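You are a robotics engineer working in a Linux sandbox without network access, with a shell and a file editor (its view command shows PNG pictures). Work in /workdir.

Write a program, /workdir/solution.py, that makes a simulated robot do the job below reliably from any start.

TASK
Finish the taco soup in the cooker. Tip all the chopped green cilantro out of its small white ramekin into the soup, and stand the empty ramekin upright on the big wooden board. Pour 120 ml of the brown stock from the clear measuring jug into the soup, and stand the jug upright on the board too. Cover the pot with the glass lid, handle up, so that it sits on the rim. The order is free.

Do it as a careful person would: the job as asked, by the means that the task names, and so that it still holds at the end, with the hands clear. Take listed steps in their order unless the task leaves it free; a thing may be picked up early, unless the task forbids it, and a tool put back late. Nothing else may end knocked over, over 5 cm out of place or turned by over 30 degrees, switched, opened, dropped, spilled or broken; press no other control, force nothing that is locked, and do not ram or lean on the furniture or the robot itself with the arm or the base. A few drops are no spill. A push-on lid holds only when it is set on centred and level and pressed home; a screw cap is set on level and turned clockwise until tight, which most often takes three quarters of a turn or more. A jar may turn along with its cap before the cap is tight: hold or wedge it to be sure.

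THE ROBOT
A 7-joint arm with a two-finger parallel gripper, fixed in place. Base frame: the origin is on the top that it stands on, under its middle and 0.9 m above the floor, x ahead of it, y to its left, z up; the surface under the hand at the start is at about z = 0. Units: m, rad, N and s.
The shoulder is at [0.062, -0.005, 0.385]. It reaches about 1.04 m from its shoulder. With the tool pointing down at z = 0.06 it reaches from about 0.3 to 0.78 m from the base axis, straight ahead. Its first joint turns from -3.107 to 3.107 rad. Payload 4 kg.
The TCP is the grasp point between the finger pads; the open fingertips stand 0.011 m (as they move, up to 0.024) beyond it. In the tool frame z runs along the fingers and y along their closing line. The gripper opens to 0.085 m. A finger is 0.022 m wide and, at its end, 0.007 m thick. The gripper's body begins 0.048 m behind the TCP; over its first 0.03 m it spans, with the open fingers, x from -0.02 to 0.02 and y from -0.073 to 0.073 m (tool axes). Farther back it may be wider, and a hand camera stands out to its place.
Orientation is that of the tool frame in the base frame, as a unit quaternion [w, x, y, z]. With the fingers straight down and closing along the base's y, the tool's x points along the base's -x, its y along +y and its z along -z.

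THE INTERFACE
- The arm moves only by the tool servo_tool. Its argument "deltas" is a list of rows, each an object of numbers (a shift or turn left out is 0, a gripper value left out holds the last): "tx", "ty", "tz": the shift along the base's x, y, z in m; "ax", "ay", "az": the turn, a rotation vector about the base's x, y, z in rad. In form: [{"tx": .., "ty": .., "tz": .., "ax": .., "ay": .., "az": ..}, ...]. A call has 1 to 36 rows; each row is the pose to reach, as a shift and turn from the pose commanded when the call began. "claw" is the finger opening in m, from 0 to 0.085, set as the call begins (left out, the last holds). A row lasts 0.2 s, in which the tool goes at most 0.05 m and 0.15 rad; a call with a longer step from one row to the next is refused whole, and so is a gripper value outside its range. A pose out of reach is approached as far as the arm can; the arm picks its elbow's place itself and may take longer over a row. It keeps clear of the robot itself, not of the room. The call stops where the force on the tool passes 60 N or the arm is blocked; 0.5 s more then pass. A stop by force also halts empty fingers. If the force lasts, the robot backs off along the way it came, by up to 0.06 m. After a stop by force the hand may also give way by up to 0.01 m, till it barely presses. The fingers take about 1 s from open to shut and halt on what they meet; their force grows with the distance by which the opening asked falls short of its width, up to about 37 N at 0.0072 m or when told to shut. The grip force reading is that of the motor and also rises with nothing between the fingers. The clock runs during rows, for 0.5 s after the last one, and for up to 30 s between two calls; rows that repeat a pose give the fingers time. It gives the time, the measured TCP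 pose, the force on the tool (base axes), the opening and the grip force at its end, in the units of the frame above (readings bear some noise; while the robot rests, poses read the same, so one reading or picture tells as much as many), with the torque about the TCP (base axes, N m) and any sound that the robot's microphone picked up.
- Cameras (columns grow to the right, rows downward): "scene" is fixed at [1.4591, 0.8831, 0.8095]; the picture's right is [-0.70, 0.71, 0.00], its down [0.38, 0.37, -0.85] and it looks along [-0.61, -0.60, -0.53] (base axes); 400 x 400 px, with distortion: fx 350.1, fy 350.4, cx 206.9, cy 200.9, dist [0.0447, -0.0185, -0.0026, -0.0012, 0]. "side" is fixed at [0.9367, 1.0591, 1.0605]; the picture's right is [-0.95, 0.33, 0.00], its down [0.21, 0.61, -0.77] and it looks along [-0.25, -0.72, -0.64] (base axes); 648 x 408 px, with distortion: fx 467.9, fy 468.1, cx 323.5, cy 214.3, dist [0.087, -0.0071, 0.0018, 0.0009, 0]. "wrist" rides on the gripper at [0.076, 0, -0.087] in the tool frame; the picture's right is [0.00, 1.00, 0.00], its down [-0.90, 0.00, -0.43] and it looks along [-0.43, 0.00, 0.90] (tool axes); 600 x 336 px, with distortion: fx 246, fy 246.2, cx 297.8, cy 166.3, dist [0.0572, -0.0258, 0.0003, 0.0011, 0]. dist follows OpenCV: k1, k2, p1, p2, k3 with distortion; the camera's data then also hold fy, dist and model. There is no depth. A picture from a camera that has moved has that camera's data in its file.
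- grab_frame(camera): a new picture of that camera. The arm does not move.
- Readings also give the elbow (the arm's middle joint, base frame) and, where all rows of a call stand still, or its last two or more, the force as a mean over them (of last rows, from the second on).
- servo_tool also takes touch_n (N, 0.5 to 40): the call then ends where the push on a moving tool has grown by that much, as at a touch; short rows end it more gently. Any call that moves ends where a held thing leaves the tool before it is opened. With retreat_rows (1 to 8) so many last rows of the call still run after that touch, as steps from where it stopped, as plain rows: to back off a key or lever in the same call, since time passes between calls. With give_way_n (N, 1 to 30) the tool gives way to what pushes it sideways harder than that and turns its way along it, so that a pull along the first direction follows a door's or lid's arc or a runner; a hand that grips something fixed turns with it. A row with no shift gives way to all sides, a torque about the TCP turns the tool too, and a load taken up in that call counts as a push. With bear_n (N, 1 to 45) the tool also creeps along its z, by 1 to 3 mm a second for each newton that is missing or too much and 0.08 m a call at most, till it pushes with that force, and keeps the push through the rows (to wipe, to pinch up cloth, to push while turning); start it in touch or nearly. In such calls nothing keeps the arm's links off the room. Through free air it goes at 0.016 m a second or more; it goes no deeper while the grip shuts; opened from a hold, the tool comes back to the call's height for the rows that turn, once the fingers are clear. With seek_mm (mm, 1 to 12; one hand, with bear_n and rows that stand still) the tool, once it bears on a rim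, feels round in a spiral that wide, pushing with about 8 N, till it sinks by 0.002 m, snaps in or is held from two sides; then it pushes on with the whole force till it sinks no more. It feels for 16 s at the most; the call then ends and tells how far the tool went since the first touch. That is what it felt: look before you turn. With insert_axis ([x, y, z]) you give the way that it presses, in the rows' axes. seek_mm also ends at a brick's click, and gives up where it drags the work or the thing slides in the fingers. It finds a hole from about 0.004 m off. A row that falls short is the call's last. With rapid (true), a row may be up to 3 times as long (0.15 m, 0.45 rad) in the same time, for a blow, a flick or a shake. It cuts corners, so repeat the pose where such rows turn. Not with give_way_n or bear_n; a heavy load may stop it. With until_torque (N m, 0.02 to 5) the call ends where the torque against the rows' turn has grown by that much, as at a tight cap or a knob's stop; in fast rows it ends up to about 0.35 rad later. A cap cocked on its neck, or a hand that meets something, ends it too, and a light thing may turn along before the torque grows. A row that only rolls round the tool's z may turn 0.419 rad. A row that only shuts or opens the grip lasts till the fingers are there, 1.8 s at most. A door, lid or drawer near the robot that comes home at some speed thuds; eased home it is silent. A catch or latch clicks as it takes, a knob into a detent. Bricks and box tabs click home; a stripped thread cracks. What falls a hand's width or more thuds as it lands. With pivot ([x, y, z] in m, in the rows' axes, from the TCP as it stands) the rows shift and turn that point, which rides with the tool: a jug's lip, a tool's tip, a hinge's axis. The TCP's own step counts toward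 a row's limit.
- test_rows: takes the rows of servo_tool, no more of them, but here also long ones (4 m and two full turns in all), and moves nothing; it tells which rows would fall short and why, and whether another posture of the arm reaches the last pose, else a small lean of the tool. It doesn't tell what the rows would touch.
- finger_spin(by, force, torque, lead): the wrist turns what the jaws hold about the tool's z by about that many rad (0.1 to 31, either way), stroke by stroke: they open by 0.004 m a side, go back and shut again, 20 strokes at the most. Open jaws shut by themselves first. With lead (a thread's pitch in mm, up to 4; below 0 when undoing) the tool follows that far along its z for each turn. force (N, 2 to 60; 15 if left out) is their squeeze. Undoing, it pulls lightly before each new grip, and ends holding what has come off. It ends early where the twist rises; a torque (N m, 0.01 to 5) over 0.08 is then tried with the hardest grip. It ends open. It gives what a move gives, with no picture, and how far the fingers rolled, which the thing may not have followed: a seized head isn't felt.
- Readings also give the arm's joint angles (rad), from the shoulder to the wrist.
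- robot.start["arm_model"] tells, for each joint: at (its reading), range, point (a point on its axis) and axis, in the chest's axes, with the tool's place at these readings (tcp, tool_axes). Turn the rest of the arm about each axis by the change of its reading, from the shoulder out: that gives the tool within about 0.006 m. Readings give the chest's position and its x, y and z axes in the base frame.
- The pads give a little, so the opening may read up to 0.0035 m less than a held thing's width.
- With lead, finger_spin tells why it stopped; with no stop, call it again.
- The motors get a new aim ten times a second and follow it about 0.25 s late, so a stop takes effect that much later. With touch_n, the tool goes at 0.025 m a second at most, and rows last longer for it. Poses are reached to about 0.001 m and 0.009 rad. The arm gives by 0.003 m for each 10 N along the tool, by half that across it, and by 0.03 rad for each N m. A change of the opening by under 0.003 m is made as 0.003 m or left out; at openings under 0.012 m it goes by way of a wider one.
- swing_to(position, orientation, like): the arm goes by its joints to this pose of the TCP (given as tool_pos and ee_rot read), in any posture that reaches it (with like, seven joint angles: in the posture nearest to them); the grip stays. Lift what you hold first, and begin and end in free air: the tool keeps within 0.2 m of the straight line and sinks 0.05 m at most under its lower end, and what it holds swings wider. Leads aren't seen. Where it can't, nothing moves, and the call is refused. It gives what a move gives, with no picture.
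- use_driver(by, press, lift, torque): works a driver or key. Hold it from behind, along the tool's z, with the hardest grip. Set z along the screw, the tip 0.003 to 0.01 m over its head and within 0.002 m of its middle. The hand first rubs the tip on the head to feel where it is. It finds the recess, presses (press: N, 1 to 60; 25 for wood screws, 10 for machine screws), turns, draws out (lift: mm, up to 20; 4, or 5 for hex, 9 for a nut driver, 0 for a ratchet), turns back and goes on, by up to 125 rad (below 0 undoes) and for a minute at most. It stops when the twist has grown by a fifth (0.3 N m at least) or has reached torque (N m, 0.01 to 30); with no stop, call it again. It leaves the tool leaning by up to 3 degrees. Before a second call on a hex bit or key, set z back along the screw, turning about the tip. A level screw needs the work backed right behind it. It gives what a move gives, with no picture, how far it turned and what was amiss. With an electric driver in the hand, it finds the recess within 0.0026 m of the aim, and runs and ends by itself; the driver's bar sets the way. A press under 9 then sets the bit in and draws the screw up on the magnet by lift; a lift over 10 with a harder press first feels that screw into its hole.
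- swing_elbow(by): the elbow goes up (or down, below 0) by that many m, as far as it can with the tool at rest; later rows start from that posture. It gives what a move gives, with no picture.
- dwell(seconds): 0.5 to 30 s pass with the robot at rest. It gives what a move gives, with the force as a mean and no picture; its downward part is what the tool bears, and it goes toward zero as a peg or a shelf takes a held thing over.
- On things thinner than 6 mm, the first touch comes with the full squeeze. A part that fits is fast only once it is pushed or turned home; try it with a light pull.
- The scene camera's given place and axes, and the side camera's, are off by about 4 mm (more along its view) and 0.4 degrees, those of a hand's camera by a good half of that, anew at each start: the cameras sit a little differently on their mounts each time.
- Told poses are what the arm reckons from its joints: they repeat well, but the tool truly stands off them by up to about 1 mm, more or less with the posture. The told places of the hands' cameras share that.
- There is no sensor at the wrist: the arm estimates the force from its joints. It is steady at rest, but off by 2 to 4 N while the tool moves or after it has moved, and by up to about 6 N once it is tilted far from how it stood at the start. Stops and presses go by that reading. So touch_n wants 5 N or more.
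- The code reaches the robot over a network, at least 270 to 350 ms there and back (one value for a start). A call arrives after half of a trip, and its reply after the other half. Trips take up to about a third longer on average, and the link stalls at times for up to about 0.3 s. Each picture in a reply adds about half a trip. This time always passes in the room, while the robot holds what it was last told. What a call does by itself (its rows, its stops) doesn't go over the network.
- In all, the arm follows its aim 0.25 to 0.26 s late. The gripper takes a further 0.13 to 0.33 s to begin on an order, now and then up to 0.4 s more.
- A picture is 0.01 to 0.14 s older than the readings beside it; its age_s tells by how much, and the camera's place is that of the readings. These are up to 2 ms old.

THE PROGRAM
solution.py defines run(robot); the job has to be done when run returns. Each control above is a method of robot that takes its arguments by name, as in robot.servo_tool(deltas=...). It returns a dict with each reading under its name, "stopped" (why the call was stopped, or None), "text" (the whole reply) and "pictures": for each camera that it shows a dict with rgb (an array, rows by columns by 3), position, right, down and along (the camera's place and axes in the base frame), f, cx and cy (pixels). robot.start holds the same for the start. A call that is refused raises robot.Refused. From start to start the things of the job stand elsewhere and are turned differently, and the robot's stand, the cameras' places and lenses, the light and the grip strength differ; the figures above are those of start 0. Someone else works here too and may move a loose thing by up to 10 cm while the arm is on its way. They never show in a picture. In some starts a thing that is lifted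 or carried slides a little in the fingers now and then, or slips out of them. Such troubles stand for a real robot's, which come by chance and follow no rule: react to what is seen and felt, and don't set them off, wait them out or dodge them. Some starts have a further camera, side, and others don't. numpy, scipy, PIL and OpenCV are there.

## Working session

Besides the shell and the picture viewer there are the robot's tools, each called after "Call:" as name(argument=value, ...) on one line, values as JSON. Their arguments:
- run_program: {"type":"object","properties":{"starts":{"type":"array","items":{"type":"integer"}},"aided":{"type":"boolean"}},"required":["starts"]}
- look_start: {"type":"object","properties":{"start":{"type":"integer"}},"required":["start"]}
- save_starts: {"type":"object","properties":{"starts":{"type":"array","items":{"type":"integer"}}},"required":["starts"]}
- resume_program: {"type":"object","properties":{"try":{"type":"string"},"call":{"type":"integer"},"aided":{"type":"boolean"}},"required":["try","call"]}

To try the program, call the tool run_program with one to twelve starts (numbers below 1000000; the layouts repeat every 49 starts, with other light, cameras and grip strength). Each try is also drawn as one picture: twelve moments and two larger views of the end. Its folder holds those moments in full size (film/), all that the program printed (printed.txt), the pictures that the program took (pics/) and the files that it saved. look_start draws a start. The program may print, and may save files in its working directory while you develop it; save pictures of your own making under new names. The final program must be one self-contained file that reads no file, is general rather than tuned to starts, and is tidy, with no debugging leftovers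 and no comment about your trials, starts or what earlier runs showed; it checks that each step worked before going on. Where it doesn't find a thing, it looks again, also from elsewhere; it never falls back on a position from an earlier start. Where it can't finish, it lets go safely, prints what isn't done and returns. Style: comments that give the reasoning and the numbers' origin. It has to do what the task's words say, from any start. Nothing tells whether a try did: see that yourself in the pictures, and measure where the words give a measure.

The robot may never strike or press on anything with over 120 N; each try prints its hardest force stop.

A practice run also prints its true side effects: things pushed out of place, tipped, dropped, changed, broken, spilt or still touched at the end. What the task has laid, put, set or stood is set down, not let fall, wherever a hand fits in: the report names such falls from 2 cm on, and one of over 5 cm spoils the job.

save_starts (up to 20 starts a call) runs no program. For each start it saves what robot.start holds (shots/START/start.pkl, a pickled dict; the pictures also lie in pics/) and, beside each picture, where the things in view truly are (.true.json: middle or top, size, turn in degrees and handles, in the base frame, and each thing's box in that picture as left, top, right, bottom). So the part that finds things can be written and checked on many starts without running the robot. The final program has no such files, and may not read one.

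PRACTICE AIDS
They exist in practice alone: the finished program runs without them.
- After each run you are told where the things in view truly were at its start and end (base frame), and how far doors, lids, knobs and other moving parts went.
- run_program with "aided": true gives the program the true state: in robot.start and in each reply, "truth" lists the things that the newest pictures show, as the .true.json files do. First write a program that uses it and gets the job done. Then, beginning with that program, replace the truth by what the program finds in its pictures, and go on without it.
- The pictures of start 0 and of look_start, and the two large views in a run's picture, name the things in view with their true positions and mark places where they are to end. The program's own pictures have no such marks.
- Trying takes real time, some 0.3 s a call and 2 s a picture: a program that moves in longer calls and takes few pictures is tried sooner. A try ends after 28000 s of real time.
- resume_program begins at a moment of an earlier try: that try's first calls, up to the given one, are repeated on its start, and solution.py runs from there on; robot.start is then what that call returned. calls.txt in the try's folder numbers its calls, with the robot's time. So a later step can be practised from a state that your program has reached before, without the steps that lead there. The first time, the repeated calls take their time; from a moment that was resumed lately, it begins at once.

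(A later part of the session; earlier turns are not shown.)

Call:
run_program(starts=[0,3,8,24,25,26,32,41], aided=true)

```text
start 0: the program ran to its end; ended at 289 s after 144 calls; force stops 0; side effects: none; picture: runs/013_start0/film.png
truly, at the start (base frame, m): cilantro ramekin middle [0.588, 0.103, 0.023], turned 140.0 degrees; cooker pot middle [0.55, -0.15, 0.14], turned 180.0 degrees; wooden board middle [1.027, -0.044, 0.016], turned -177.0 degrees; measuring jug middle [0.902, 0.358, 0.073], turned 66.0 degrees; glass lid middle [0.051, 0.385, 0.04], turned 1.0 degrees; cooker pot rim top [0.55, -0.15, 0.193], turned 180.0 degrees
truly, at the end (base frame, m): cilantro ramekin middle [0.908, -0.051, 0.055], turned 175.0 degrees; cooker pot middle [0.55, -0.15, 0.14], turned 180.0 degrees; wooden board middle [1.027, -0.044, 0.016], turned -177.0 degrees; measuring jug middle [0.893, -0.191, 0.105], turned 12.0 degrees; glass lid middle [0.051, 0.385, 0.04], turned 1.0 degrees; cooker pot rim top [0.55, -0.15, 0.193], turned 180.0 degrees
truly, parts that move: cooker dial turns from 0 (shut) to 180 (open) degrees: 180 at the start, 180 to 180 on the way, 180 at the end; cilantro stem tip turns from -100 (shut) to 100 (open) degrees: -0.3 at the start, -0.9 to -0.3 on the way, -0.9 at the end; thermometer needle turns from -115 (shut) to 115 (open) degrees: -0.5 at the start, -1.1 to -0.5 on the way, -1.1 at the end; cilantro stem tip turns from -100 (shut) to 100 (open) degrees: -0.9 at the start, -0.9 to -0.9 on the way, -0.9 at the end; cilantro stem turns from -100 (shut) to 100 (open) degrees: -2 at the start, -2 to -2 on the way, -2 at the end; cilantro stem tip turns from -100 (shut) to 100 (open) degrees: -0.3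 at the start, -0.3 to -0.3 on the way, -0.3 at the end; cilantro stem tip turns from -100 (shut) to 100 (open) degrees: -0 at the start, -0 to -0 on the way, -0 at the end; cilantro stem tip turns from -100 (shut) to 100 (open) degrees: -0.6 at the start, -0.6 to -0.6 on the way, -0.6 at the end
-0. -8.] tilt 4 z 0.248 F [1.3, 1.6, -4.9] 
  tipped   t 97.1 w 0.0051 f 34 [ 0.  0. -7.] tilt 141 z 0.293 F [1.7, 0.0, 0.4] 
  upright  t103.1 w 0.0049 f 35 [ 1.  0. -8.] tilt 3 z 0.248 F [0.7, 0.8, -3.5] 
  above    t107.5 w 0.0049 f 35 [ 1. -0. -9.] tilt 3 z 0.227 F [-0.8, -0.7, -3.1] 
  low      t112.2 w 0.0049 f 34 [ 0. -0. -8.] tilt 3 z 0.04 F [1.2, 0.1, -2.4] 
jug 55 ease 0.83 cost 0.76 around -135 lean -52 s3 [ 0.875 -0.192]
  shut     t167.7 w 0.0073 f 36 [0. 0. 0.] tilt 0 z 0.0 F [2.2, -1.0, 1.6] 
  off      t172.3 w 0.0067 f 36 [-4. -0. -2.] tilt 3 z 0.007 F [1.8, -1.0, -5.4] 
  out      t174.8 w 0.0067 f 36 [-3. -1. -2.] tilt 3 z 0.055 F [1.8, -1.6, -5.3] 
  up       t177.4 w 0.0067 f 37 [-4. -1. -2.] tilt 3 z 0.231 F [2.0, -0.9, -5.6] 
  over     t182.7 w 0.0067 f 37 [-5. -2. -3.] tilt 4 z 0.23 F [1.7, -0.5, -2.8] 
  tipped   t195.3 w 0.0067 f 37 [-4. -1. -3.] tilt 69 z 0.266 F [2.9, -0.8, -1.3] 
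  upright  t200.8 w 0.0065 f 36 [-3. -3. -7.] tilt 3 z 0.228 F [1.9, -0.6, -1.8] 
  above    t206.0 w 0.0065 f 37 [-2. -1. -7.] tilt 3 z 0.228 F [0.1, 0.1, -4.7] 
  low      t210.7 w 0.0051 f 35 [ -5.  -1. -12.] tilt 3 z 0.033 F [0.5, -0.5, -2.7] 
lid 235 ease 1.00 cost 0.22 around 278 lean 1 s0 [ 0.55 -0.15]
TROUBLE the arm finds no way to the starting posture -0.11, 0.08]
width: 0.03
finger_force: 0.0
joint angles: [1.318, 0.201, 0.34, 1.635, 2.58, -1.531, -1.124]
elbow: [0.0871, 0.0819, 0.7969]
joints allow a turn about the tool's z of: [1.047, -4.189]
chest position: [-0.0002, 0.0, 0.3849]
chest axes: [[1.0, 0.0, 0.0], [0.0, 1.0, 0.0], [0.0, 0.0, 1.0]] [0.102 0.372 0.451] 254.3
lid 235 ease 1.00 cost 0.22 around 278 lean 1 s0 [ 0.55 -0.15]
TROUBLE the arm finds no way to the starting posture .16, 0.05]
width: 0.04
finger_force: 0.1
joint angles: [1.293, 0.199, 0.307, 1.635, 2.583, -1.525, -1.131]
elbow: [0.0891, 0.0808, 0.7971]
joints allow a turn about the tool's z of: [1.047, -4.189]
chest position: [-0.0002, 0.0, 0.3849]
chest axes: [[1.0, 0.0, 0.0], [0.0, 1.0, 0.0], [0.0, 0.0, 1.0]] [0.101 0.372 0.45 ] 268.5
lid 235 ease 1.00 cost 0.22 around 278 lean 1 s0 [ 0.55 -0.15]
TROUBLE the arm finds no way to the starting posture 0.24, 0.04]
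width: 0.04
finger_force: 0.0
joint angles: [1.304, 0.201, 0.321, 1.637, 2.581, -1.527, -1.127]
elbow: [0.088, 0.0808, 0.7971]
joints allow a turn about the tool's z of: [1.047, -4.189]
chest position: [-0.0002, 0.0, 0.3849]
chest axes: [[1.0, 0.0, 0.0], [0.0, 1.0, 0.0], [0.0, 0.0, 1.0]] [0.101 0.373 0.45 ] 282.2

start 3: the program ran to its end; ended at 315 s after 129 calls; force stops 0; side effects: none; picture: runs/013_start3/film.png
truly, at the start (base frame, m): cilantro ramekin middle [0.539, 0.241, 0.023], turned -32.0 degrees; cooker pot middle [0.6, 0.5, 0.14], turned 0.0 degrees; wooden board middle [0.123, 0.393, 0.016], turned 3.0 degrees; measuring jug middle [0.329, -0.064, 0.073], turned 86.0 degrees; glass lid middle [0.973, -0.038, 0.04], turned 4.0 degrees; cooker pot rim top [0.6, 0.5, 0.193], turned 0.0 degrees
truly, at the end (base frame, m): cilantro ramekin middle [0.078, 0.522, 0.055], turned 28.0 degrees; cooker pot middle [0.6, 0.5, 0.14], turned 0.0 degrees; wooden board middle [0.123, 0.393, 0.016], turned 3.0 degrees; measuring jug middle [0.239, 0.503, 0.105], turned -36.0 degrees; glass lid middle [0.6, 0.501, 0.233], turned 0.0 degrees; cooker pot rim top [0.6, 0.5, 0.193], turned 0.0 degrees; multi-cooker middle [0.601, 0.498, 0.097], turned 0.0 degrees; cooker dial middle [0.567, 0.319, 0.082], turned to 180.0 degrees (shut 0.0, open 180.0)
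truly, parts that move: cooker dial turns from 0 (shut) to 180 (open) degrees: 180 at the start, 180 to 180 on the way, 180 at the end; cilantro stem turns from -100 (shut) to 100 (open) degrees: -0.3 at the start, -2 to -0.3 on the way, -2 at the end; cilantro stem tip turns from -100 (shut) to 100 (open) degrees: -0.3 at the start, -0.9 to -0 on the way, -0 at the end; thermometer needle turns from -115 (shut) to 115 (open) degrees: -0.5 at the start, -1.2 to -0.5 on the way, -1.2 at the end; cilantro stem turns from -100 (shut) to 100 (open) degrees: -0.6 at the start, -0.6 to -0.6 on the way, -0.6 at the end; cilantro stem turns from -100 (shut) to 100 (open) degrees: 0.2 at the start, 0.2 to 0.2 on the way, 0.2 at the end; cilantro stem tip turns from -100 (shut) to 100 (open) degrees: -0.9 at the start, -0.9 to -0.9 on the way, -0.9 at the end; cilantro stem tip turns from -100 (shut) to 100 (open) degrees: -0.3 at the start, -0.3 to -0.3 on the way, -0.3 at the end
ramekin 239 ease 0.84 cost 0.54 around -150 lean 52 s0 [0.076 0.521]
  shut     t 66.5 w 0.0084 f 26 [0. 0. 0.] tilt 0 z 0.0 F [-0.3, 0.1, -0.3] 
  off      t 70.1 w 0.0080 f 26 [-1. -0. -2.] tilt 3 z 0.01 F [0.0, -0.5, -4.3] 
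  out      t 72.6 w 0.0080 f 26 [-1. -0. -3.] tilt 3 z 0.058 F [0.7, -0.6, -3.0] 
  up       t 75.2 w 0.0080 f 26 [-1.  0. -2.] tilt 3 z 0.233 F [-0.9, 0.9, -2.4] 
  over     t 78.0 w 0.0080 f 26 [-1. -0. -2.] tilt 3 z 0.253 F [1.7, -1.9, -2.5] 
  tipped   t 92.7 w 0.0080 f 26 [ 1.  0. -1.] tilt 141 z 0.3 F [3.5, 1.6, -1.2] 
  upright  t 99.1 w 0.0080 f 26 [-1.  0. -3.] tilt 3 z 0.255 F [1.1, -1.2, -2.3] 
  above    t105.2 w 0.0080 f 26 [-1.  0. -2.] tilt 3 z 0.234 F [-1.8, 0.7, -1.4] 
  low      t110.0 w 0.0080 f 26 [-1.  0. -3.] tilt 3 z 0.046 F [-1.6, -0.3, -1.8] 
jug 628 ease 1.00 cost 0.39 around 120 lean 15 s0 [0.227 0.519]
  shut     t171.5 w 0.0056 f 24 [0. 0. 0.] tilt 0 z 0.0 F [-1.0, -0.5, 0.0] 
  off      t175.1 w 0.0048 f 24 [ 1.  2. -2.] tilt 4 z 0.007 F [0.0, 0.0, -3.8] 
  out      t177.7 w 0.0048 f 23 [ 1.  2. -3.] tilt 3 z 0.057 F [-0.6, 0.0, -4.0] 
  up       t180.4 w 0.0048 f 24 [ 1.  3. -3.] tilt 3 z 0.233 F [0.1, 0.3, -3.3] 
  over     t186.9 w 0.0048 f 24 [ 0.  2. -2.] tilt 3 z 0.23 F [0.8, -0.2, -3.4] 
  tipped   t199.8 w 0.0048 f 23 [ 1.  2. -3.] tilt 68 z 0.263 F [1.9, 0.1, -1.7] 
  upright  t206.0 w 0.0048 f 23 [ 1.  2. -2.] tilt 3 z 0.232 F [1.3, -0.8, -1.6] 
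  above    t211.9 w 0.0048 f 24 [ 0.  2. -2.] tilt 3 z 0.231 F [-0.2, -1.7, -3.6] 
  low      t216.7 w 0.0048 f 24 [ 1.  2. -3.] tilt 3 z 0.044 F [2.0, -1.2, -1.3] 
lid 34 ease 1.00 cost 0.84 around 7 lean 46 s12 [0.6 0.5]
  shut     t277.7 w 0.0160 f 26 [0. 0. 0.] tilt 0 z 0.0 F [0.9, -0.6, 1.3] 
  off      t284.6 w 0.0160 f 26 [0. 1. 1.] tilt 0 z 0.016 F [2.1, -0.6, -9.0] 
  out      t287.2 w 0.0160 f 26 [1. 0. 0.] tilt 0 z 0.063 F [2.9, -1.0, -7.3] 
  up       t290.0 w 0.0160 f 26 [ 0. -0.  1.] tilt 1 z 0.248 F [2.4, 0.3, -8.1] 
  above    t296.5 w 0.0160 f 26 [1. 0. 1.] tilt 1 z 0.248 F [2.4, -1.3, -6.4] 
  low      t298.8 w 0.0160 f 26 [2. 1. 1.] tilt 1 z 0.211 F [3.0, -1.7, -7.8]

start 8: the program ran to its end; ended at 312 s after 128 calls; force stops 0; side effects: none; picture: runs/013_start8/film.png
truly, at the start (base frame, m): cilantro ramekin middle [0.714, 0.246, 0.023], turned -119.0 degrees; cooker pot middle [0.6, 0.5, 0.14], turned 0.0 degrees; wooden board middle [0.123, 0.393, 0.016], turned 3.0 degrees; measuring jug middle [0.588, -0.035, 0.073], turned -161.0 degrees; glass lid middle [0.969, -0.022, 0.04], turned 89.0 degrees; cooker pot rim top [0.6, 0.5, 0.193], turned 0.0 degrees
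truly, at the end (base frame, m): cilantro ramekin middle [0.117, 0.524, 0.055], turned -29.0 degrees; cooker pot middle [0.6, 0.5, 0.14], turned 0.0 degrees; wooden board middle [0.123, 0.393, 0.016], turned 3.0 degrees; measuring jug middle [0.254, 0.532, 0.105], turned 135.0 degrees; glass lid middle [0.6, 0.502, 0.233], turned 180.0 degrees; cooker pot rim top [0.6, 0.5, 0.193], turned 0.0 degrees; multi-cooker middle [0.601, 0.498, 0.097], turned 0.0 degrees; cooker dial middle [0.567, 0.319, 0.082], turned to 180.0 degrees (shut 0.0, open 180.0)
truly, parts that move: cooker dial turns from 0 (shut) to 180 (open) degrees: 180 at the start, 180 to 180 on the way, 180 at the end; cilantro stem turns from -100 (shut) to 100 (open) degrees: -0.3 at the start, -0.6 to -0.3 on the way, -0.6 at the end; cilantro stem tip turns from -100 (shut) to 100 (open) degrees: -0.3 at the start, -0.5 to -0 on the way, -0 at the end; thermometer needle turns from -115 (shut) to 115 (open) degrees: -0.4 at the start, -2.2 to -0.4 on the way, -2.2 at the end; cilantro stem tip turns from -100 (shut) to 100 (open) degrees: -0 at the start, -0 to -0 on the way, -0 at the end; cilantro stem tip turns from -100 (shut) to 100 (open) degrees: -0.5 at the start, -0.5 to -0.5 on the way, -0.5 at the end; dial turns from 0 (shut) to 355 (open) degrees: 0 at the start, 0 to 0 on the way, 0 at the end
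ramekin 448 ease 0.85 cost 0.51 around -150 lean 52 s0 [0.196 0.527]
  shut     t 61.5 w 0.0085 f 32 [0. 0. 0.] tilt 0 z 0.0 F [-2.9, -1.1, 0.0] 
  off      t 65.2 w 0.0085 f 33 [-0. -1. -2.] tilt 2 z 0.013 F [-1.5, -1.0, -2.8] 
  out      t 68.0 w 0.0085 f 33 [ 0. -1. -2.] tilt 2 z 0.061 F [-1.6, 0.0, -4.0] 
  up       t 70.7 w 0.0085 f 33 [ 0. -1. -1.] tilt 2 z 0.237 F [-2.2, -0.5, -3.0] 
  over     t 73.6 w 0.0085 f 33 [-1. -1. -1.] tilt 2 z 0.256 F [-0.3, -2.3, -3.1] 
  tipped   t 88.2 w 0.0085 f 32 [-1. -0.  1.] tilt 140 z 0.288 F [-4.5, -0.8, -3.0] 
  upright  t 94.4 w 0.0085 f 33 [-0. -1. -2.] tilt 1 z 0.257 F [-1.2, -1.7, -2.2] 
  above    t100.2 w 0.0085 f 33 [ 0. -2. -1.] tilt 1 z 0.238 F [0.5, 0.2, -2.1] 
  low      t105.2 w 0.0085 f 32 [-1. -1. -2.] tilt 1 z 0.049 F [-0.7, -0.5, -1.2] 
jug 384 ease 0.86 cost 0.36 around -75 lean 30 s0 [0.268 0.501]
  shut     t165.7 w 0.0067 f 33 [0. 0. 0.] tilt 0 z 0.0 F [-2.3, -0.5, 2.1] 
  off      t169.5 w 0.0063 f 33 [ 0. -2. -2.] tilt 4 z 0.007 F [-0.6, 0.4, -4.5] 
  out      t172.2 w 0.0063 f 33 [ 1. -2. -3.] tilt 4 z 0.055 F [-1.1, -0.6, -4.9] 
  up       t174.9 w 0.0063 f 33 [ 1. -3. -3.] tilt 4 z 0.231 F [-1.4, 0.0, -5.5] 
  over     t180.4 w 0.0063 f 33 [-1. -2. -3.] tilt 3 z 0.232 F [-1.4, -1.3, -4.7] 
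  tipped   t193.6 w 0.0063 f 33 [-0. -2. -3.] tilt 65 z 0.249 F [-0.5, -0.7, -3.9] 
  upright  t199.0 w 0.0063 f 33 [-1. -2. -3.] tilt 3 z 0.232 F [-1.7, -0.8, -3.3] 
  above    t203.2 w 0.0063 f 33 [-1. -2. -3.] tilt 3 z 0.232 F [-1.7, -0.6, -3.6] 
  low      t208.2 w 0.0063 f 33 [-1. -3. -3.] tilt 3 z 0.043 F [-1.8, -1.9, -3.6] 
lid 52 ease 0.97 cost 1.41 around 262 lean 38 s12 [0.6 0.5]
  shut     t276.3 w 0.0155 f 32 [0. 0. 0.] tilt 0 z 0.0 F [-2.1, -0.1, 0.3] 
  off      t282.6 w 0.0155 f 33 [0. 0. 0.] tilt 0 z 0.017 F [-1.4, -0.9, -9.5] 
  out      t285.3 w 0.0155 f 32 [-0. -1. -0.] tilt 0 z 0.065 F [-1.2, -0.4, -9.2] 
  up       t288.1 w 0.0155 f 33 [-0. -0.  1.] tilt 0 z 0.251 F [-2.4, -1.4, -9.2] 
  above    t293.6 w 0.0155 f 33 [ 0. -0.  0.] tilt 0 z 0.251 F [0.1, -1.5, -8.2] 
  low      t296.8 w 0.0155 f 32 [-0. -1.  0.] tilt 0 z 0.214 F [-0.9, -2.0, -7.7]

start 24: the program ran to its end; ended at 368 s after 141 calls; force stops 1, the hardest at 60 N; side effects: pot lid was dropped, not set down; picture: runs/013_start24/film.png
truly, at the start (base frame, m): cilantro ramekin middle [0.328, 0.078, 0.023], turned -5.0 degrees; cooker pot middle [0.55, -0.15, 0.14], turned -180.0 degrees; wooden board middle [1.027, -0.043, 0.016], turned -177.0 degrees; measuring jug middle [0.908, 0.359, 0.073], turned -128.0 degrees; glass lid middle [0.141, 0.362, 0.04], turned -13.0 degrees; cooker pot rim top [0.55, -0.15, 0.193], turned -180.0 degrees; multi-cooker middle [0.549, -0.148, 0.097], turned -180.0 degrees
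truly, at the end (base frame, m): cilantro ramekin middle [0.909, -0.051, 0.055], turned 55.0 degrees; cooker pot middle [0.55, -0.15, 0.14], turned 180.0 degrees; wooden board middle [1.027, -0.043, 0.016], turned -177.0 degrees; measuring jug middle [0.918, -0.206, 0.105], turned -118.0 degrees; glass lid middle [0.557, 0.076, 0.131], turned -1.0 degrees; cooker pot rim top [0.55, -0.15, 0.193], turned 180.0 degrees; cooker dial middle [0.583, 0.031, 0.082], turned to 180.0 degrees (shut 0.0, open 180.0)
truly, parts that move: cooker dial turns from 0 (shut) to 180 (open) degrees: 180 at the start, 180 to 180 on the way, 180 at the end; thermometer needle turns from -115 (shut) to 115 (open) degrees: -1 at the start, -1.4 to -1 on the way, -1.4 at the end; dial turns from 0 (shut) to 355 (open) degrees: 0 at the start, 0 to 0 on the way, 0 at the end; cilantro stem tip turns from -100 (shut) to 100 (open) degrees: -0.3 at the start, -0.9 to -0 on the way, -0 at the end; cilantro stem turns from -100 (shut) to 100 (open) degrees: -2 at the start, -2 to -2 on the way, -2 at the end; cilantro stem tip turns from -100 (shut) to 100 (open) degrees: -0.9 at the start, -0.9 to -0.9 on the way, -0.9 at the end; cilantro stem tip turns from -100 (shut) to 100 (open) degrees: -0.3 at the start, -0.3 to -0.3 on the way, -0.3 at the end; cilantro stem tip turns from -100 (shut) to 100 (open) degrees: -0.6 at the start, -0.6 to -0.6 on the way, -0.6 at the end
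 4.3] 
  off      t177.5 w 0.0068 f 29 [-4. -1. -3.] tilt 4 z 0.005 F [0.5, 0.7, -2.1] 
  out      t180.4 w 0.0068 f 29 [-4. -2. -3.] tilt 4 z 0.054 F [1.3, 2.8, -0.4] 
  up       t183.2 w 0.0068 f 29 [-4. -2. -4.] tilt 4 z 0.231 F [2.0, 3.3, -0.1] 
  over     t189.7 w 0.0068 f 29 [-4. -2. -3.] tilt 4 z 0.231 F [0.0, 0.9, -2.3] 
  tipped   t202.7 w 0.0060 f 28 [ 6. -5. -4.] tilt 63 z 0.25 F [0.6, 1.4, -1.4] 
  upright  t208.1 w 0.0052 f 27 [ 10. -22.  -9.] tilt 17 z 0.209 F [-0.2, 0.9, -3.9] 
  above    t212.4 w 0.0052 f 27 [  8. -24. -10.] tilt 17 z 0.208 F [-1.4, 1.6, -3.1] 
  low      t217.3 w 0.0052 f 27 [  8. -24. -10.] tilt 17 z 0.02 F [1.4, 0.0, -0.8] 
lid 301 ease 1.00 cost 0.35 around 278 lean 1 s3 [ 0.55 -0.15]
  shut     t292.6 w 0.0156 f 29 [0. 0. 0.] tilt 0 z 0.0 F [0.5, 2.1, 2.9] 
  off      t297.4 w 0.0156 f 29 [ 0. -0. -6.] tilt 0 z 0.01 F [0.3, 0.7, -5.5] 
  out      t300.0 w 0.0156 f 29 [ 0. -1. -5.] tilt 0 z 0.058 F [0.0, 1.6, -5.8] 
  up       t302.9 w 0.0156 f 29 [ -0.  -0. -10.] tilt 0 z 0.239 F [0.4, -0.3, -6.3] 
TROUBLE the arm fell short (stopped in row 22: the held thing left the tool; the commanded pose is now the measured one)  1.175, -0.216]
elbow: [0.261, -0.0162, 0.7539]
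joints allow a turn about the tool's z of: [3.84, -4.014]
chest position: [0.0001, -0.0, 0.3848]
chest axes: [[1.0, 0.0, 0.0], [0.0, 1.0, 0.0], [0.0, 0.0, 1.0]]
stopped in row 22: the held thing left the tool; the commanded pose is now the measured one [0.547 0.032 0.324] 308.0
lid 59 ease 0.22 cost 1.38 around 278 lean 54 s0 [ 0.55 -0.15]
TROUBLE the arm fell short (stopped in row 12: the force on the tool passed its limit at 60 N (the readings are from after the stop); the commanded pose is now the measured one) 189]
chest position: [0.0001, -0.0, 0.3848]
chest axes: [[1.0, 0.0, 0.0001], [0.0, 1.0, 0.0], [-0.0001, 0.0, 1.0]]
stops so far: 1, the hardest at 60 N
stopped in row 12: the force on the tool passed its limit at 60 N (the readings are from after the stop); the commanded pose is now the measured one [0.552 0.134 0.147] 336.1
lid 57 ease 0.22 cost 1.35 around 278 lean 54 s0 [ 0.55 -0.15]
TROUBLE the arm fell short (out of reach) angles: [0.901, 1.232, 0.414, 1.187, 0.452, 1.382, -0.831]
elbow: [0.3122, 0.308, 0.522]
joints allow a turn about the tool's z of: [3.142, -4.363]
chest position: [-0.0002, -0.0, 0.3848]
chest axes: [[1.0, 0.0, 0.001], [0.0, 1.0, 0.0002], [-0.001, -0.0002, 1.0]]
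stops so far: 1, the hardest at 60 N [0.55  0.134 0.146] 361.0

start 25: the program ran to its end; ended at 323 s after 131 calls; force stops 0; side effects: none; picture: runs/013_start25/film.png
truly, at the start (base frame, m): cilantro ramekin middle [0.53, -0.22, 0.023], turned -131.0 degrees; cooker pot middle [0.707, 0.0, 0.14], turned -45.0 degrees; wooden board middle [0.294, 0.262, 0.016], turned -42.0 degrees; measuring jug middle [0.155, -0.261, 0.073], turned -42.0 degrees; glass lid middle [0.686, -0.662, 0.04], turned -53.0 degrees; cooker pot rim top [0.707, 0.0, 0.193], turned -45.0 degrees
truly, at the end (base frame, m): cilantro ramekin middle [0.366, 0.374, 0.055], turned -103.0 degrees; cooker pot middle [0.707, 0.0, 0.14], turned -45.0 degrees; wooden board middle [0.294, 0.262, 0.016], turned -42.0 degrees; measuring jug middle [0.502, 0.274, 0.105], turned 85.0 degrees; glass lid middle [0.715, -0.012, 0.237], turned -44.0 degrees; cooker pot rim top [0.707, 0.0, 0.193], turned -45.0 degrees; multi-cooker middle [0.707, -0.002, 0.097], turned -45.0 degrees
truly, parts that move: cilantro stem tip turns from -100 (shut) to 100 (open) degrees: -0.3 at the start, -0.9 to -0.3 on the way, -0.5 at the end; cooker dial turns from 0 (shut) to 180 (open) degrees: 180 at the start, 180 to 180 on the way, 180 at the end; thermometer needle turns from -115 (shut) to 115 (open) degrees: -0.6 at the start, -1.3 to -0.6 on the way, -1.3 at the end; dial turns from 0 (shut) to 355 (open) degrees: 0 at the start, 0 to 0 on the way, 0 at the end; cilantro stem turns from -100 (shut) to 100 (open) degrees: -0.6 at the start, -0.6 to -0.6 on the way, -0.6 at the end; cilantro stem turns from -100 (shut) to 100 (open) degrees: 0.2 at the start, 0.2 to 0.2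 on the way, 0.2 at the end; cilantro stem turns from -100 (shut) to 100 (open) degrees: -2 at the start, -2 to 0.2 on the way, 0.2 at the end; cilantro stem tip turns from -100 (shut) to 100 (open) degrees: -0.5 at the start, -0.5 to -0.5 on the way, -0.5 at the end
ramekin 477 ease 0.95 cost 0.49 around -120 lean 52 s0 [0.366 0.372]
  shut     t 70.6 w 0.0088 f 29 [0. 0. 0.] tilt 0 z 0.0 F [1.7, -3.0, 3.1] 
  off      t 74.2 w 0.0084 f 28 [ 1. -2. -1.] tilt 3 z 0.012 F [0.7, -3.0, -0.8] 
  out      t 76.7 w 0.0084 f 29 [ 1. -1. -1.] tilt 3 z 0.06 F [1.2, -4.1, -2.6] 
  up       t 79.3 w 0.0066 f 29 [ 2. -2. -8.] tilt 3 z 0.229 F [0.4, -1.8, -1.0] 
  over     t 82.2 w 0.0066 f 29 [ 3. -1. -8.] tilt 3 z 0.249 F [0.2, -2.9, -1.0] 
  tipped   t 96.5 w 0.0066 f 29 [ 3. -1. -6.] tilt 139 z 0.29 F [-4.0, -1.1, -1.3] 
  upright  t102.7 w 0.0066 f 29 [ 3. -0. -7.] tilt 2 z 0.251 F [1.7, -2.3, 0.0] 
  above    t108.6 w 0.0066 f 29 [ 3. -0. -7.] tilt 2 z 0.232 F [0.8, -2.2, -1.6] 
  low      t113.5 w 0.0066 f 29 [ 3. -1. -7.] tilt 2 z 0.043 F [1.4, -2.1, -1.5] 
jug 495 ease 1.00 cost 0.39 around 135 lean -30 s0 [0.492 0.258]
  shut     t182.1 w 0.0066 f 28 [0. 0. 0.] tilt 0 z 0.0 F [0.6, 1.9, -0.9] 
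  off      t185.7 w 0.0059 f 28 [-3.  1. -2.] tilt 3 z 0.007 F [0.5, 1.3, -5.4] 
  out      t188.2 w 0.0059 f 28 [-3.  1. -2.] tilt 3 z 0.056 F [-0.1, 1.0, -5.7] 
  up       t190.8 w 0.0059 f 29 [-4.  2. -3.] tilt 3 z 0.232 F [-0.1, 1.1, -6.0] 
  over     t198.1 w 0.0059 f 28 [-3.  1. -3.] tilt 3 z 0.231 F [1.7, 1.0, -3.4] 
  tipped   t210.9 w 0.0063 f 29 [-3.  1. -2.] tilt 68 z 0.26 F [2.1, -2.4, -0.7] 
  upright  t216.2 w 0.0059 f 28 [-3.  2. -3.] tilt 3 z 0.231 F [-1.0, -0.3, -2.9] 
  above    t220.5 w 0.0059 f 28 [-3.  2. -3.] tilt 3 z 0.232 F [0.7, -0.8, -2.6] 
  low      t225.3 w 0.0059 f 28 [-1.  2. -6.] tilt 4 z 0.041 F [-0.2, -0.1, -1.8] 
lid 46 ease 1.00 cost 0.81 around 352 lean 54 s9 [0.707 0.   ]
  shut     t288.6 w 0.0161 f 29 [0. 0. 0.] tilt 0 z 0.0 F [-1.0, -0.8, 0.1] 
  off      t294.2 w 0.0161 f 29 [ 3.  0. -0.] tilt 5 z 0.0 F [-0.8, -0.9, -6.4] 
  out      t297.5 w 0.0161 f 29 [ 4. -0. -1.] tilt 6 z 0.046 F [-1.8, -0.3, -8.6] 
  up       t300.3 w 0.0161 f 29 [ 8.  0. -3.] tilt 13 z 0.21 F [-2.4, -0.1, -8.2] 
  above    t306.7 w 0.0161 f 28 [ 8. -1. -2.] tilt 14 z 0.21 F [-1.2, -1.6, -8.5] 
  low      t309.0 w 0.0161 f 29 [ 6. -1. -2.] tilt 10 z 0.183 F [2.7, -1.5, -4.3]

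start 26: the program ran to its end; ended at 306 s after 131 calls; force stops 0; side effects: none; picture: runs/013_start26/film.png
truly, at the start (base frame, m): cilantro ramekin middle [0.262, -0.779, 0.023], turned 85.0 degrees; cooker pot middle [0.5, -0.6, 0.14], turned -90.0 degrees; wooden board middle [0.393, -0.123, 0.016], turned -87.0 degrees; measuring jug middle [-0.001, -0.251, 0.073], turned 171.0 degrees; glass lid middle [-0.018, -0.842, 0.04], turned -1.0 degrees; cooker pot rim top [0.5, -0.6, 0.193], turned -90.0 degrees
truly, at the end (base frame, m): cilantro ramekin middle [0.525, -0.116, 0.055], turned 171.0 degrees; cooker pot middle [0.5, -0.6, 0.14], turned -90.0 degrees; wooden board middle [0.393, -0.123, 0.016], turned -87.0 degrees; measuring jug middle [0.555, -0.277, 0.105], turned -29.0 degrees; glass lid middle [0.507, -0.599, 0.237], turned 89.0 degrees; cooker pot rim top [0.5, -0.6, 0.193], turned -90.0 degrees; multi-cooker middle [0.498, -0.602, 0.097], turned -90.0 degrees
truly, parts that move: cilantro stem turns from -100 (shut) to 100 (open) degrees: -0.3 at the start, -2 to -0.3 on the way, -2 at the end; cilantro stem tip turns from -100 (shut) to 100 (open) degrees: -0.3 at the start, -0.6 to -0 on the way, -0 at the end; thermometer needle turns from -115 (shut) to 115 (open) degrees: -0.6 at the start, -0.8 to -0.6 on the way, -0.8 at the end; cooker dial turns from 0 (shut) to 180 (open) degrees: 180 at the start, 180 to 180 on the way, 180 at the end; dial turns from 0 (shut) to 355 (open) degrees: 0 at the start, 0 to 0 on the way, 0 at the end
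ramekin 727 ease 0.85 cost 0.50 around -150 lean 52 s0 [ 0.523 -0.116]
  shut     t 66.6 w 0.0087 f 36 [0. 0. 0.] tilt 0 z 0.0 F [1.7, 2.3, 1.1] 
  off      t 70.2 w 0.0085 f 36 [ 1. -1. -1.] tilt 2 z 0.012 F [0.1, 1.7, -3.8] 
  out      t 72.8 w 0.0085 f 35 [ 0. -0. -1.] tilt 2 z 0.061 F [0.1, 1.6, -3.2] 
  up       t 75.4 w 0.0076 f 35 [ 2. -3. -3.] tilt 3 z 0.235 F [-0.4, 2.1, -3.0] 
  over     t 78.6 w 0.0076 f 36 [ 2. -3. -4.] tilt 3 z 0.254 F [-0.3, 2.0, -1.6] 
  tipped   t 93.0 w 0.0076 f 36 [ 3. -2. -3.] tilt 138 z 0.297 F [0.7, 0.6, -2.0] 
  upright  t 99.2 w 0.0076 f 36 [ 3. -3. -3.] tilt 2 z 0.256 F [-0.4, 1.5, -0.3] 
  above    t105.0 w 0.0076 f 36 [ 3. -2. -3.] tilt 2 z 0.235 F [-0.9, 2.5, -1.5] 
  low      t109.8 w 0.0076 f 35 [ 3. -2. -3.] tilt 2 z 0.046 F [-1.2, 2.5, -1.7] 
jug 886 ease 0.94 cost 0.47 around -105 lean -30 s0 [ 0.531 -0.266]
  shut     t168.6 w 0.0069 f 36 [0. 0. 0.] tilt 0 z 0.0 F [1.3, 1.4, -0.3] 
  off      t172.2 w 0.0064 f 36 [ 0. -3. -2.] tilt 4 z 0.008 F [0.9, 0.1, -5.4] 
  out      t174.7 w 0.0064 f 36 [ 0. -3. -2.] tilt 4 z 0.056 F [0.2, 0.4, -6.0] 
  up       t177.3 w 0.0064 f 36 [-0. -2. -2.] tilt 4 z 0.232 F [0.5, 0.4, -5.5] 
  over     t185.7 w 0.0060 f 35 [-5.  0. -5.] tilt 5 z 0.224 F [-0.2, 0.4, -4.8] 
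  tipped   t199.2 w 0.0060 f 35 [-4.  1. -5.] tilt 70 z 0.267 F [0.7, 2.7, -3.5] 
  upright  t205.3 w 0.0060 f 35 [-5.  1. -5.] tilt 5 z 0.226 F [-0.1, 0.6, -2.4] 
  above    t210.1 w 0.0060 f 36 [-5.  0. -5.] tilt 5 z 0.226 F [0.5, 0.2, -2.7] 
  low      t214.9 w 0.0060 f 35 [-5.  0. -5.] tilt 5 z 0.038 F [0.0, 2.0, -2.2] 
lid 82 ease 1.00 cost 0.91 around 248 lean 28 s9 [ 0.5 -0.6]
  shut     t271.5 w 0.0156 f 36 [0. 0. 0.] tilt 0 z 0.0 F [0.8, 1.0, 0.6] 
  off      t277.8 w 0.0156 f 36 [ 0. -0.  1.] tilt 0 z 0.017 F [1.2, 0.5, -8.5] 
  out      t281.1 w 0.0156 f 36 [-1. -2. -2.] tilt 1 z 0.062 F [0.6, 0.2, -9.7] 
  up       t284.7 w 0.0161 f 36 [ 0. -4. -8.] tilt 2 z 0.238 F [-0.1, 1.6, -8.6] 
  above    t289.9 w 0.0161 f 36 [  0.  -5. -13.] tilt 4 z 0.223 F [-1.1, 1.5, -8.5] 
  low      t292.2 w 0.0161 f 36 [  2.  -6. -13.] tilt 0 z 0.2 F [-0.4, 1.8, -5.8]

start 32: the program ran to its end; ended at 305 s after 128 calls; force stops 0; side effects: none; picture: runs/013_start32/film.png
truly, at the start (base frame, m): cilantro ramekin middle [0.753, 0.225, 0.023], turned -99.0 degrees; cooker pot middle [0.7, 0.5, 0.14], turned 0.0 degrees; wooden board middle [0.223, 0.393, 0.016], turned 3.0 degrees; measuring jug middle [0.312, 0.044, 0.073], turned 15.0 degrees; glass lid middle [0.944, -0.009, 0.04], turned -91.0 degrees; cooker pot rim top [0.7, 0.5, 0.193], turned 0.0 degrees
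truly, at the end (base frame, m): cilantro ramekin middle [0.366, 0.52, 0.055], turned -69.0 degrees; cooker pot middle [0.7, 0.5, 0.14], turned 0.0 degrees; wooden board middle [0.223, 0.393, 0.016], turned 3.0 degrees; measuring jug middle [0.198, 0.514, 0.105], turned -89.0 degrees; glass lid middle [0.699, 0.505, 0.236], turned 1.0 degrees; cooker pot rim top [0.7, 0.5, 0.193], turned 0.0 degrees; multi-cooker middle [0.701, 0.498, 0.097], turned 0.0 degrees; cooker dial middle [0.667, 0.319, 0.082], turned to 180.0 degrees (shut 0.0, open 180.0)
truly, parts that move: cooker dial turns from 0 (shut) to 180 (open) degrees: 180 at the start, 180 to 180 on the way, 180 at the end; thermometer needle turns from -115 (shut) to 115 (open) degrees: -0.5 at the start, -1.1 to -0.5 on the way, -1.1 at the end; dial turns from 0 (shut) to 355 (open) degrees: 0 at the start, 0 to 0 on the way, 0 at the end; cilantro stem tip turns from -100 (shut) to 100 (open) degrees: -0.9 at the start, -0.9 to -0.9 on the way, -0.9 at the end; cilantro stem turns from -100 (shut) to 100 (open) degrees: -2 at the start, -2 to -0.6 on the way, -0.6 at the end; cilantro stem tip turns from -100 (shut) to 100 (open) degrees: -0.9 at the start, -0.9 to -0.9 on the way, -0.9 at the end; cilantro stem tip turns from -100 (shut) to 100 (open) degrees: -0.3 at the start, -0.3 to -0.3 on the way, -0.3 at the end
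ramekin 407 ease 0.95 cost 0.69 around 150 lean -52 s0 [0.367 0.521]
  shut     t 63.0 w 0.0084 f 22 [0. 0. 0.] tilt 0 z 0.0 F [0.3, 0.3, 2.8] 
  off      t 66.6 w 0.0084 f 22 [-0.  1. -1.] tilt 2 z 0.011 F [-0.1, 1.5, -0.4] 
  out      t 69.1 w 0.0084 f 22 [-0.  2. -2.] tilt 3 z 0.059 F [-0.7, 0.8, 0.7] 
  up       t 71.7 w 0.0084 f 21 [-1.  1. -2.] tilt 3 z 0.235 F [-0.6, -0.6, -0.4] 
  over     t 75.9 w 0.0084 f 22 [-0.  2. -1.] tilt 3 z 0.254 F [0.9, 0.5, -2.0] 
  tipped   t 90.2 w 0.0084 f 22 [-0.  2.  0.] tilt 140 z 0.296 F [-0.3, 2.1, 3.9] 
  upright  t 96.3 w 0.0084 f 22 [ 1.  1. -1.] tilt 2 z 0.256 F [0.4, 1.1, -0.7] 
  above    t101.3 w 0.0081 f 22 [-0.  1. -2.] tilt 3 z 0.235 F [-1.0, 1.4, 0.9] 
  low      t106.2 w 0.0081 f 22 [-0.  1. -3.] tilt 3 z 0.045 F [-0.3, 1.3, 0.3] 
jug 375 ease 1.00 cost 0.81 around 150 lean -52 s0 [0.216 0.523]
  shut     t171.9 w 0.0069 f 22 [0. 0. 0.] tilt 0 z 0.0 F [0.3, -0.5, -0.2] 
  off      t175.5 w 0.0069 f 22 [-4.  2. -3.] tilt 4 z 0.005 F [0.7, -0.3, -4.4] 
  out      t178.0 w 0.0069 f 22 [-4.  3. -3.] tilt 4 z 0.053 F [0.7, 1.4, -5.6] 
  up       t180.6 w 0.0069 f 22 [-5.  2. -4.] tilt 4 z 0.229 F [0.0, -0.3, -5.8] 
  over     t186.7 w 0.0036 f 18 [ -1.   5. -16.] tilt 5 z 0.217 F [0.0, -0.5, -0.8] 
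  tipped   t199.4 w 0.0033 f 18 [  2.   3. -13.] tilt 67 z 0.252 F [-1.5, -0.2, -1.0] 
  upright  t204.7 w 0.0033 f 17 [  4.  16. -19.] tilt 10 z 0.212 F [-0.4, 0.7, -1.5] 
  above    t210.6 w 0.0033 f 18 [  4.  16. -19.] tilt 10 z 0.211 F [-0.2, 0.8, -1.0] 
  low      t215.3 w 0.0027 f 18 [  5.  13. -18.] tilt 9 z 0.027 F [-3.2, -0.2, 7.2] 
lid 23 ease 0.78 cost 1.29 around 53 lean 46 s6 [0.7 0.5]
  shut     t270.2 w 0.0156 f 22 [0. 0. 0.] tilt 0 z 0.0 F [0.3, -0.7, -1.2] 
  off      t275.3 w 0.0156 f 22 [0. 0. 1.] tilt 0 z 0.018 F [1.9, -0.6, -8.7] 
  out      t278.5 w 0.0156 f 22 [0. 0. 1.] tilt 0 z 0.065 F [0.1, -1.0, -8.9] 
  up       t281.3 w 0.0159 f 22 [ 3.  3. -3.] tilt 6 z 0.229 F [1.8, -0.8, -9.4] 
  above    t287.3 w 0.0159 f 22 [ 3.  5. -5.] tilt 8 z 0.221 F [-0.6, -0.5, -5.7] 
  low      t289.6 w 0.0159 f 22 [ 3.  5. -6.] tilt 7 z 0.189 F [1.0, -1.1, -3.0]

start 41: the program ran to its end; ended at 326 s after 134 calls; force stops 0; side effects: none; picture: runs/013_start41/film.png
truly, at the start (base frame, m): cilantro ramekin middle [0.361, 0.101, 0.023], turned 153.0 degrees; cooker pot middle [0.55, -0.15, 0.14], turned -180.0 degrees; wooden board middle [1.027, -0.043, 0.016], turned -177.0 degrees; measuring jug middle [0.932, 0.321, 0.073], turned 72.0 degrees; glass lid middle [0.145, 0.367, 0.04], turned -177.0 degrees; cooker pot rim top [0.55, -0.15, 0.193], turned -180.0 degrees; multi-cooker middle [0.549, -0.148, 0.097], turned -180.0 degrees
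truly, at the end (base frame, m): cilantro ramekin middle [0.909, -0.048, 0.055], turned -176.0 degrees; cooker pot middle [0.55, -0.15, 0.14], turned 180.0 degrees; wooden board middle [1.027, -0.043, 0.016], turned -177.0 degrees; measuring jug middle [0.895, -0.182, 0.105], turned 14.0 degrees; glass lid middle [0.551, -0.151, 0.233], turned 180.0 degrees; cooker pot rim top [0.55, -0.15, 0.193], turned 180.0 degrees; multi-cooker middle [0.549, -0.148, 0.097], turned -180.0 degrees; cooker dial middle [0.583, 0.031, 0.082], turned to 180.0 degrees (shut 0.0, open 180.0)
truly, parts that move: cooker dial turns from 0 (shut) to 180 (open) degrees: 180 at the start, 180 to 180 on the way, 180 at the end; thermometer needle turns from -115 (shut) to 115 (open) degrees: -1 at the start, -1.1 to -1 on the way, -1.1 at the end; dial turns from 0 (shut) to 355 (open) degrees: 0 at the start, 0 to 0 on the way, 0 at the end; cilantro stem tip turns from -100 (shut) to 100 (open) degrees: -0.3 at the start, -0.9 to -0.3 on the way, -0.6 at the end; cilantro stem tip turns from -100 (shut) to 100 (open) degrees: -0.9 at the start, -0.9 to -0.9 on the way, -0.9 at the end; cilantro stem tip turns from -100 (shut) to 100 (open) degrees: -0.3 at the start, -0.3 to -0.3 on the way, -0.3 at the end; cilantro stem turns from -100 (shut) to 100 (open) degrees: -2 at the start, -2 to -2 on the way, -2 at the end; cilantro stem tip turns from -100 (shut) to 100 (open) degrees: -0 at the start, -0 to -0 on the way, -0 at the end
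ramekin 267 ease 0.87 cost 0.66 around 120 lean -52 s0 [ 0.907 -0.049]
  shut     t 75.3 w 0.0087 f 25 [0. 0. 0.] tilt 0 z 0.0 F [-2.4, -0.7, 3.0] 
  off      t 78.8 w 0.0084 f 24 [ 0. -0. -1.] tilt 2 z 0.013 F [-3.2, 0.7, -3.1] 
  out      t 81.2 w 0.0084 f 25 [ 0.  0. -1.] tilt 2 z 0.061 F [-2.6, 1.2, -2.2] 
  up       t 83.9 w 0.0084 f 24 [ 1.  1. -1.] tilt 2 z 0.237 F [-3.7, 0.0, -2.8] 
  over     t 87.1 w 0.0084 f 25 [ 0.  1. -1.] tilt 2 z 0.257 F [-4.3, 3.0, -2.2] 
  tipped   t101.4 w 0.0084 f 25 [ 1.  0. -1.] tilt 140 z 0.299 F [-0.1, 2.8, -2.6] 
  upright  t107.4 w 0.0084 f 24 [ 1.  1. -1.] tilt 2 z 0.258 F [-2.9, 0.6, 0.1] 
  above    t111.7 w 0.0084 f 25 [ 0.  0. -1.] tilt 2 z 0.237 F [-3.0, 0.9, -1.2] 
  low      t117.1 w 0.0084 f 24 [ 1.  0. -1.] tilt 2 z 0.049 F [-2.7, 1.1, -0.5] 
jug 47 ease 0.71 cost 0.71 around -135 lean -42 s6 [ 0.875 -0.191]
  shut     t180.7 w 0.0068 f 25 [0. 0. 0.] tilt 0 z 0.0 F [0.5, 1.3, -0.3] 
  off      t185.7 w 0.0065 f 24 [-2. -2. -3.] tilt 4 z 0.007 F [-1.5, 0.1, -4.8] 
  out      t188.2 w 0.0065 f 24 [-2. -2. -3.] tilt 3 z 0.055 F [-1.2, 2.2, -3.3] 
  up       t190.8 w 0.0065 f 25 [-2. -2. -3.] tilt 3 z 0.233 F [0.1, 0.6, -5.4] 
  over     t195.6 w 0.0065 f 25 [-2. -3. -3.] tilt 3 z 0.232 F [0.9, 2.6, -3.4] 
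  tipped   t208.3 w 0.0065 f 24 [-1. -2. -3.] tilt 68 z 0.265 F [0.4, 1.4, -3.4] 
  upright  t213.6 w 0.0065 f 25 [-2. -3. -3.] tilt 3 z 0.232 F [-0.1, 1.1, -1.7] 
  above    t218.8 w 0.0065 f 25 [-1. -3. -3.] tilt 3 z 0.232 F [-1.6, 1.9, -2.3] 
  low      t224.3 w 0.0065 f 25 [-2. -3. -3.] tilt 3 z 0.044 F [-2.5, 1.8, -2.5] 
lid 306 ease 1.00 cost 0.33 around 98 lean 1 s3 [ 0.55 -0.15]
  shut     t291.2 w 0.0156 f 25 [0. 0. 0.] tilt 0 z 0.0 F [-2.0, 0.7, 1.8] 
  off      t295.8 w 0.0156 f 25 [-0. -0.  0.] tilt 0 z 0.016 F [-1.8, 0.2, -7.4] 
  out      t298.2 w 0.0156 f 25 [-0.  0.  0.] tilt 0 z 0.064 F [-1.4, 0.5, -6.8] 
  up       t301.2 w 0.0156 f 25 [-0.  0.  1.] tilt 0 z 0.25 F [-0.7, 1.2, -9.0] 
  above    t307.9 w 0.0156 f 25 [-0.  1.  0.] tilt 0 z 0.249 F [-0.8, 1.2, -7.7] 
  low      t310.1 w 0.0156 f 25 [ 0. -0.  1.] tilt 0 z 0.213 F [-1.6, 1.6, -6.2]
```

```bash
cd /workdir
head -c 1500 runs/013_start0/printed.txt; cat > ds.py <<'E'
# dataset access: list of (tag, Cam-dict, meta) per run
import pickle,glob,json,cv2,numpy as np
def load(run):
    meta=pickle.load(open(run+'/meta.pkl','rb')); fs=sorted(glob.glob(run+'/pics/*_wrist.json'))
    ps=[]
    for f in fs:
        p=json.load(open(f)); p['file']=f[:-5]+'.png'; ps.append(p)
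    ps=ps[-len(meta):]
    for p,m in zip(ps,meta):
        assert np.allclose(p['position'],m['cam'],atol=1e-3),(p['file'],)
        p['rgb']=cv2.imread(p['file'])[:,:,::-1].copy(); m['pic']=p
    return meta
def sheet(ims,out,cols,scale=1,labels=None):
    ims=[cv2.resize(np.ascontiguousarray(i),None,fx=scale,fy=scale,interpolation=cv2.INTER_AREA if scale<1 else cv2.INTER_CUBIC) for i in ims]
    if labels:
        for i,l in zip(ims,labels): cv2.putText(i,str(l),(3,12),0,0.42,(255,0,255),1)
    h=max(i.shape[0] for i in ims); w=max(i.shape[1] for i in ims)
    ims=[np.pad(i,((0,h-i.shape[0]),(0,w-i.shape[1]),(0,0))) for i in ims]
    while len(ims)%cols: ims.append(ims[0]*0)
    cv2.imwrite(out,np.vstack([np.hstack(ims[k:k+cols]) for k in range(0,len(ims),cols)])[:,:,::-1])
E
python3 - <<'E'
import ds
m=ds.load('runs/013_start32'); print([(i,x['tag']) for i,x in enumerate(m)])
sel=[x for x in m if 'ramekin' in x['tag']]
ds.sheet([x['pic']['rgb'] for x in sel],'v/a.png',3,0.8,[x['tag'] for x in sel])
E
```

```text
ramekin 279 ease 0.95 cost 0.57 around 120 lean -52 s0 [ 0.907 -0.05 ]
  shut     t 71.5 w 0.0084 f 37 [0. 0. 0.] tilt 0 z 0.0 F [0.5, 0.3, -0.5] 
  off      t 75.0 w 0.0081 f 36 [-1.  0. -1.] tilt 2 z 0.012 F [0.6, 0.3, -5.2] 
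  out      t 77.5 w 0.0081 f 37 [-1. -0. -1.] tilt 2 z 0.06 F [0.3, 0.4, -5.4] 
  up       t 80.1 w 0.0081 f 37 [-1.  1. -1.] tilt 2 z 0.236 F [-0.2, 0.9, -5.2] 
  over     t 82.8 w 0.0051 f 35 [-0. -0. -8.] tilt 4 z 0.248 F [1.3, 1.6, -4.9] 
  tipped   t 97.1 w 0.0051 f 34 [ 0.  0. -7.] tilt 141 z 0.293 F [1.7, 0.0, 0.4] 
  upright  t103.1 w 0.0049 f 35 [ 1.  0. -8.] tilt 3 z 0.248 F [0.7, 0.8, -3.5] 
  above    t107.5 w 0.0049 f 35 [ 1. -0. -9.] tilt 3 z 0.227 F [-0.8, -0.7, -3.1] 
  low      t112.2 w 0.0049 f 34 [ 0. -0. -8.] tilt 3 z 0.04 F [1.2, 0.1, -2.4] 
jug 55 ease 0.83 cost 0.76 around -135 lean -52 s3 [ 0.875 -0.192]
  shut     t167.7 w 0.0073 f 36 [0. 0. 0.] tilt 0 z 0.0 F [2.2, -1.0, 1.6] 
  off      t172.3 w 0.0067 f 36 [-4. -0. -2.] tilt 3 z 0.007 F [1.8, -1.0, -5.4] 
  out      t174.8 w 0.0067 f 36 [-3. -1. -2.] tilt 3 z 0.055 F [1.8, -1.6, -5.3] 
  up       t177.4 w 0.0067 f 37 [-4. -1. -2.] tilt 3 z 0.231 F [2.0, -0.9, -5.6] 
  over     t182.7 w 0.0067 f 37 [-5. -2. -3.] tilt 4 z 0.23 F [1.7, -0.5, -2.8] 
  tipped   t195.3 w 0.0067 f 37 [-4. -1. -3.] tilt 69 z 0.266 F [2.9, -0.8, -1.3] 
  upright  t200.8 w 0.0065 f 36 [-3. -3. -7.] tilt 3 z 0.228 F [1.9, -0.6, -1.8] 
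  above    t206.0 w 0.0065 f 37 [-2. -1. -7.] tilt 3 z 0.228 F [0.1,[(0, 'survey'), (1, 'survey'), (2, 'survey'), (3, 'survey'), (4, 'pot'), (5, 'board'), (6, 'ramekin'), (7, 'last ramekin'), (8, 'shut ramekin'), (9, 'off ramekin'), (10, 'over ramekin'), (11, 'tipped ramekin'), (12, 'upright ramekin'), (13, 'above ramekin'), (14, 'low ramekin'), (15, 'ramekin'), (16, 'jug'), (17, 'jug'), (18, 'last jug'), (19, 'shut jug'), (20, 'off jug'), (21, 'over jug'), (22, 'tipped jug'), (23, 'upright jug'), (24, 'above jug'), (25, 'low jug'), (26, 'jug'), (27, 'jug'), (28, 'lid'), (29, 'last lid'), (30, 'shut lid'), (31, 'off lid'), (32, 'above lid'), (33, 'low lid'), (34, 'lid')]
```

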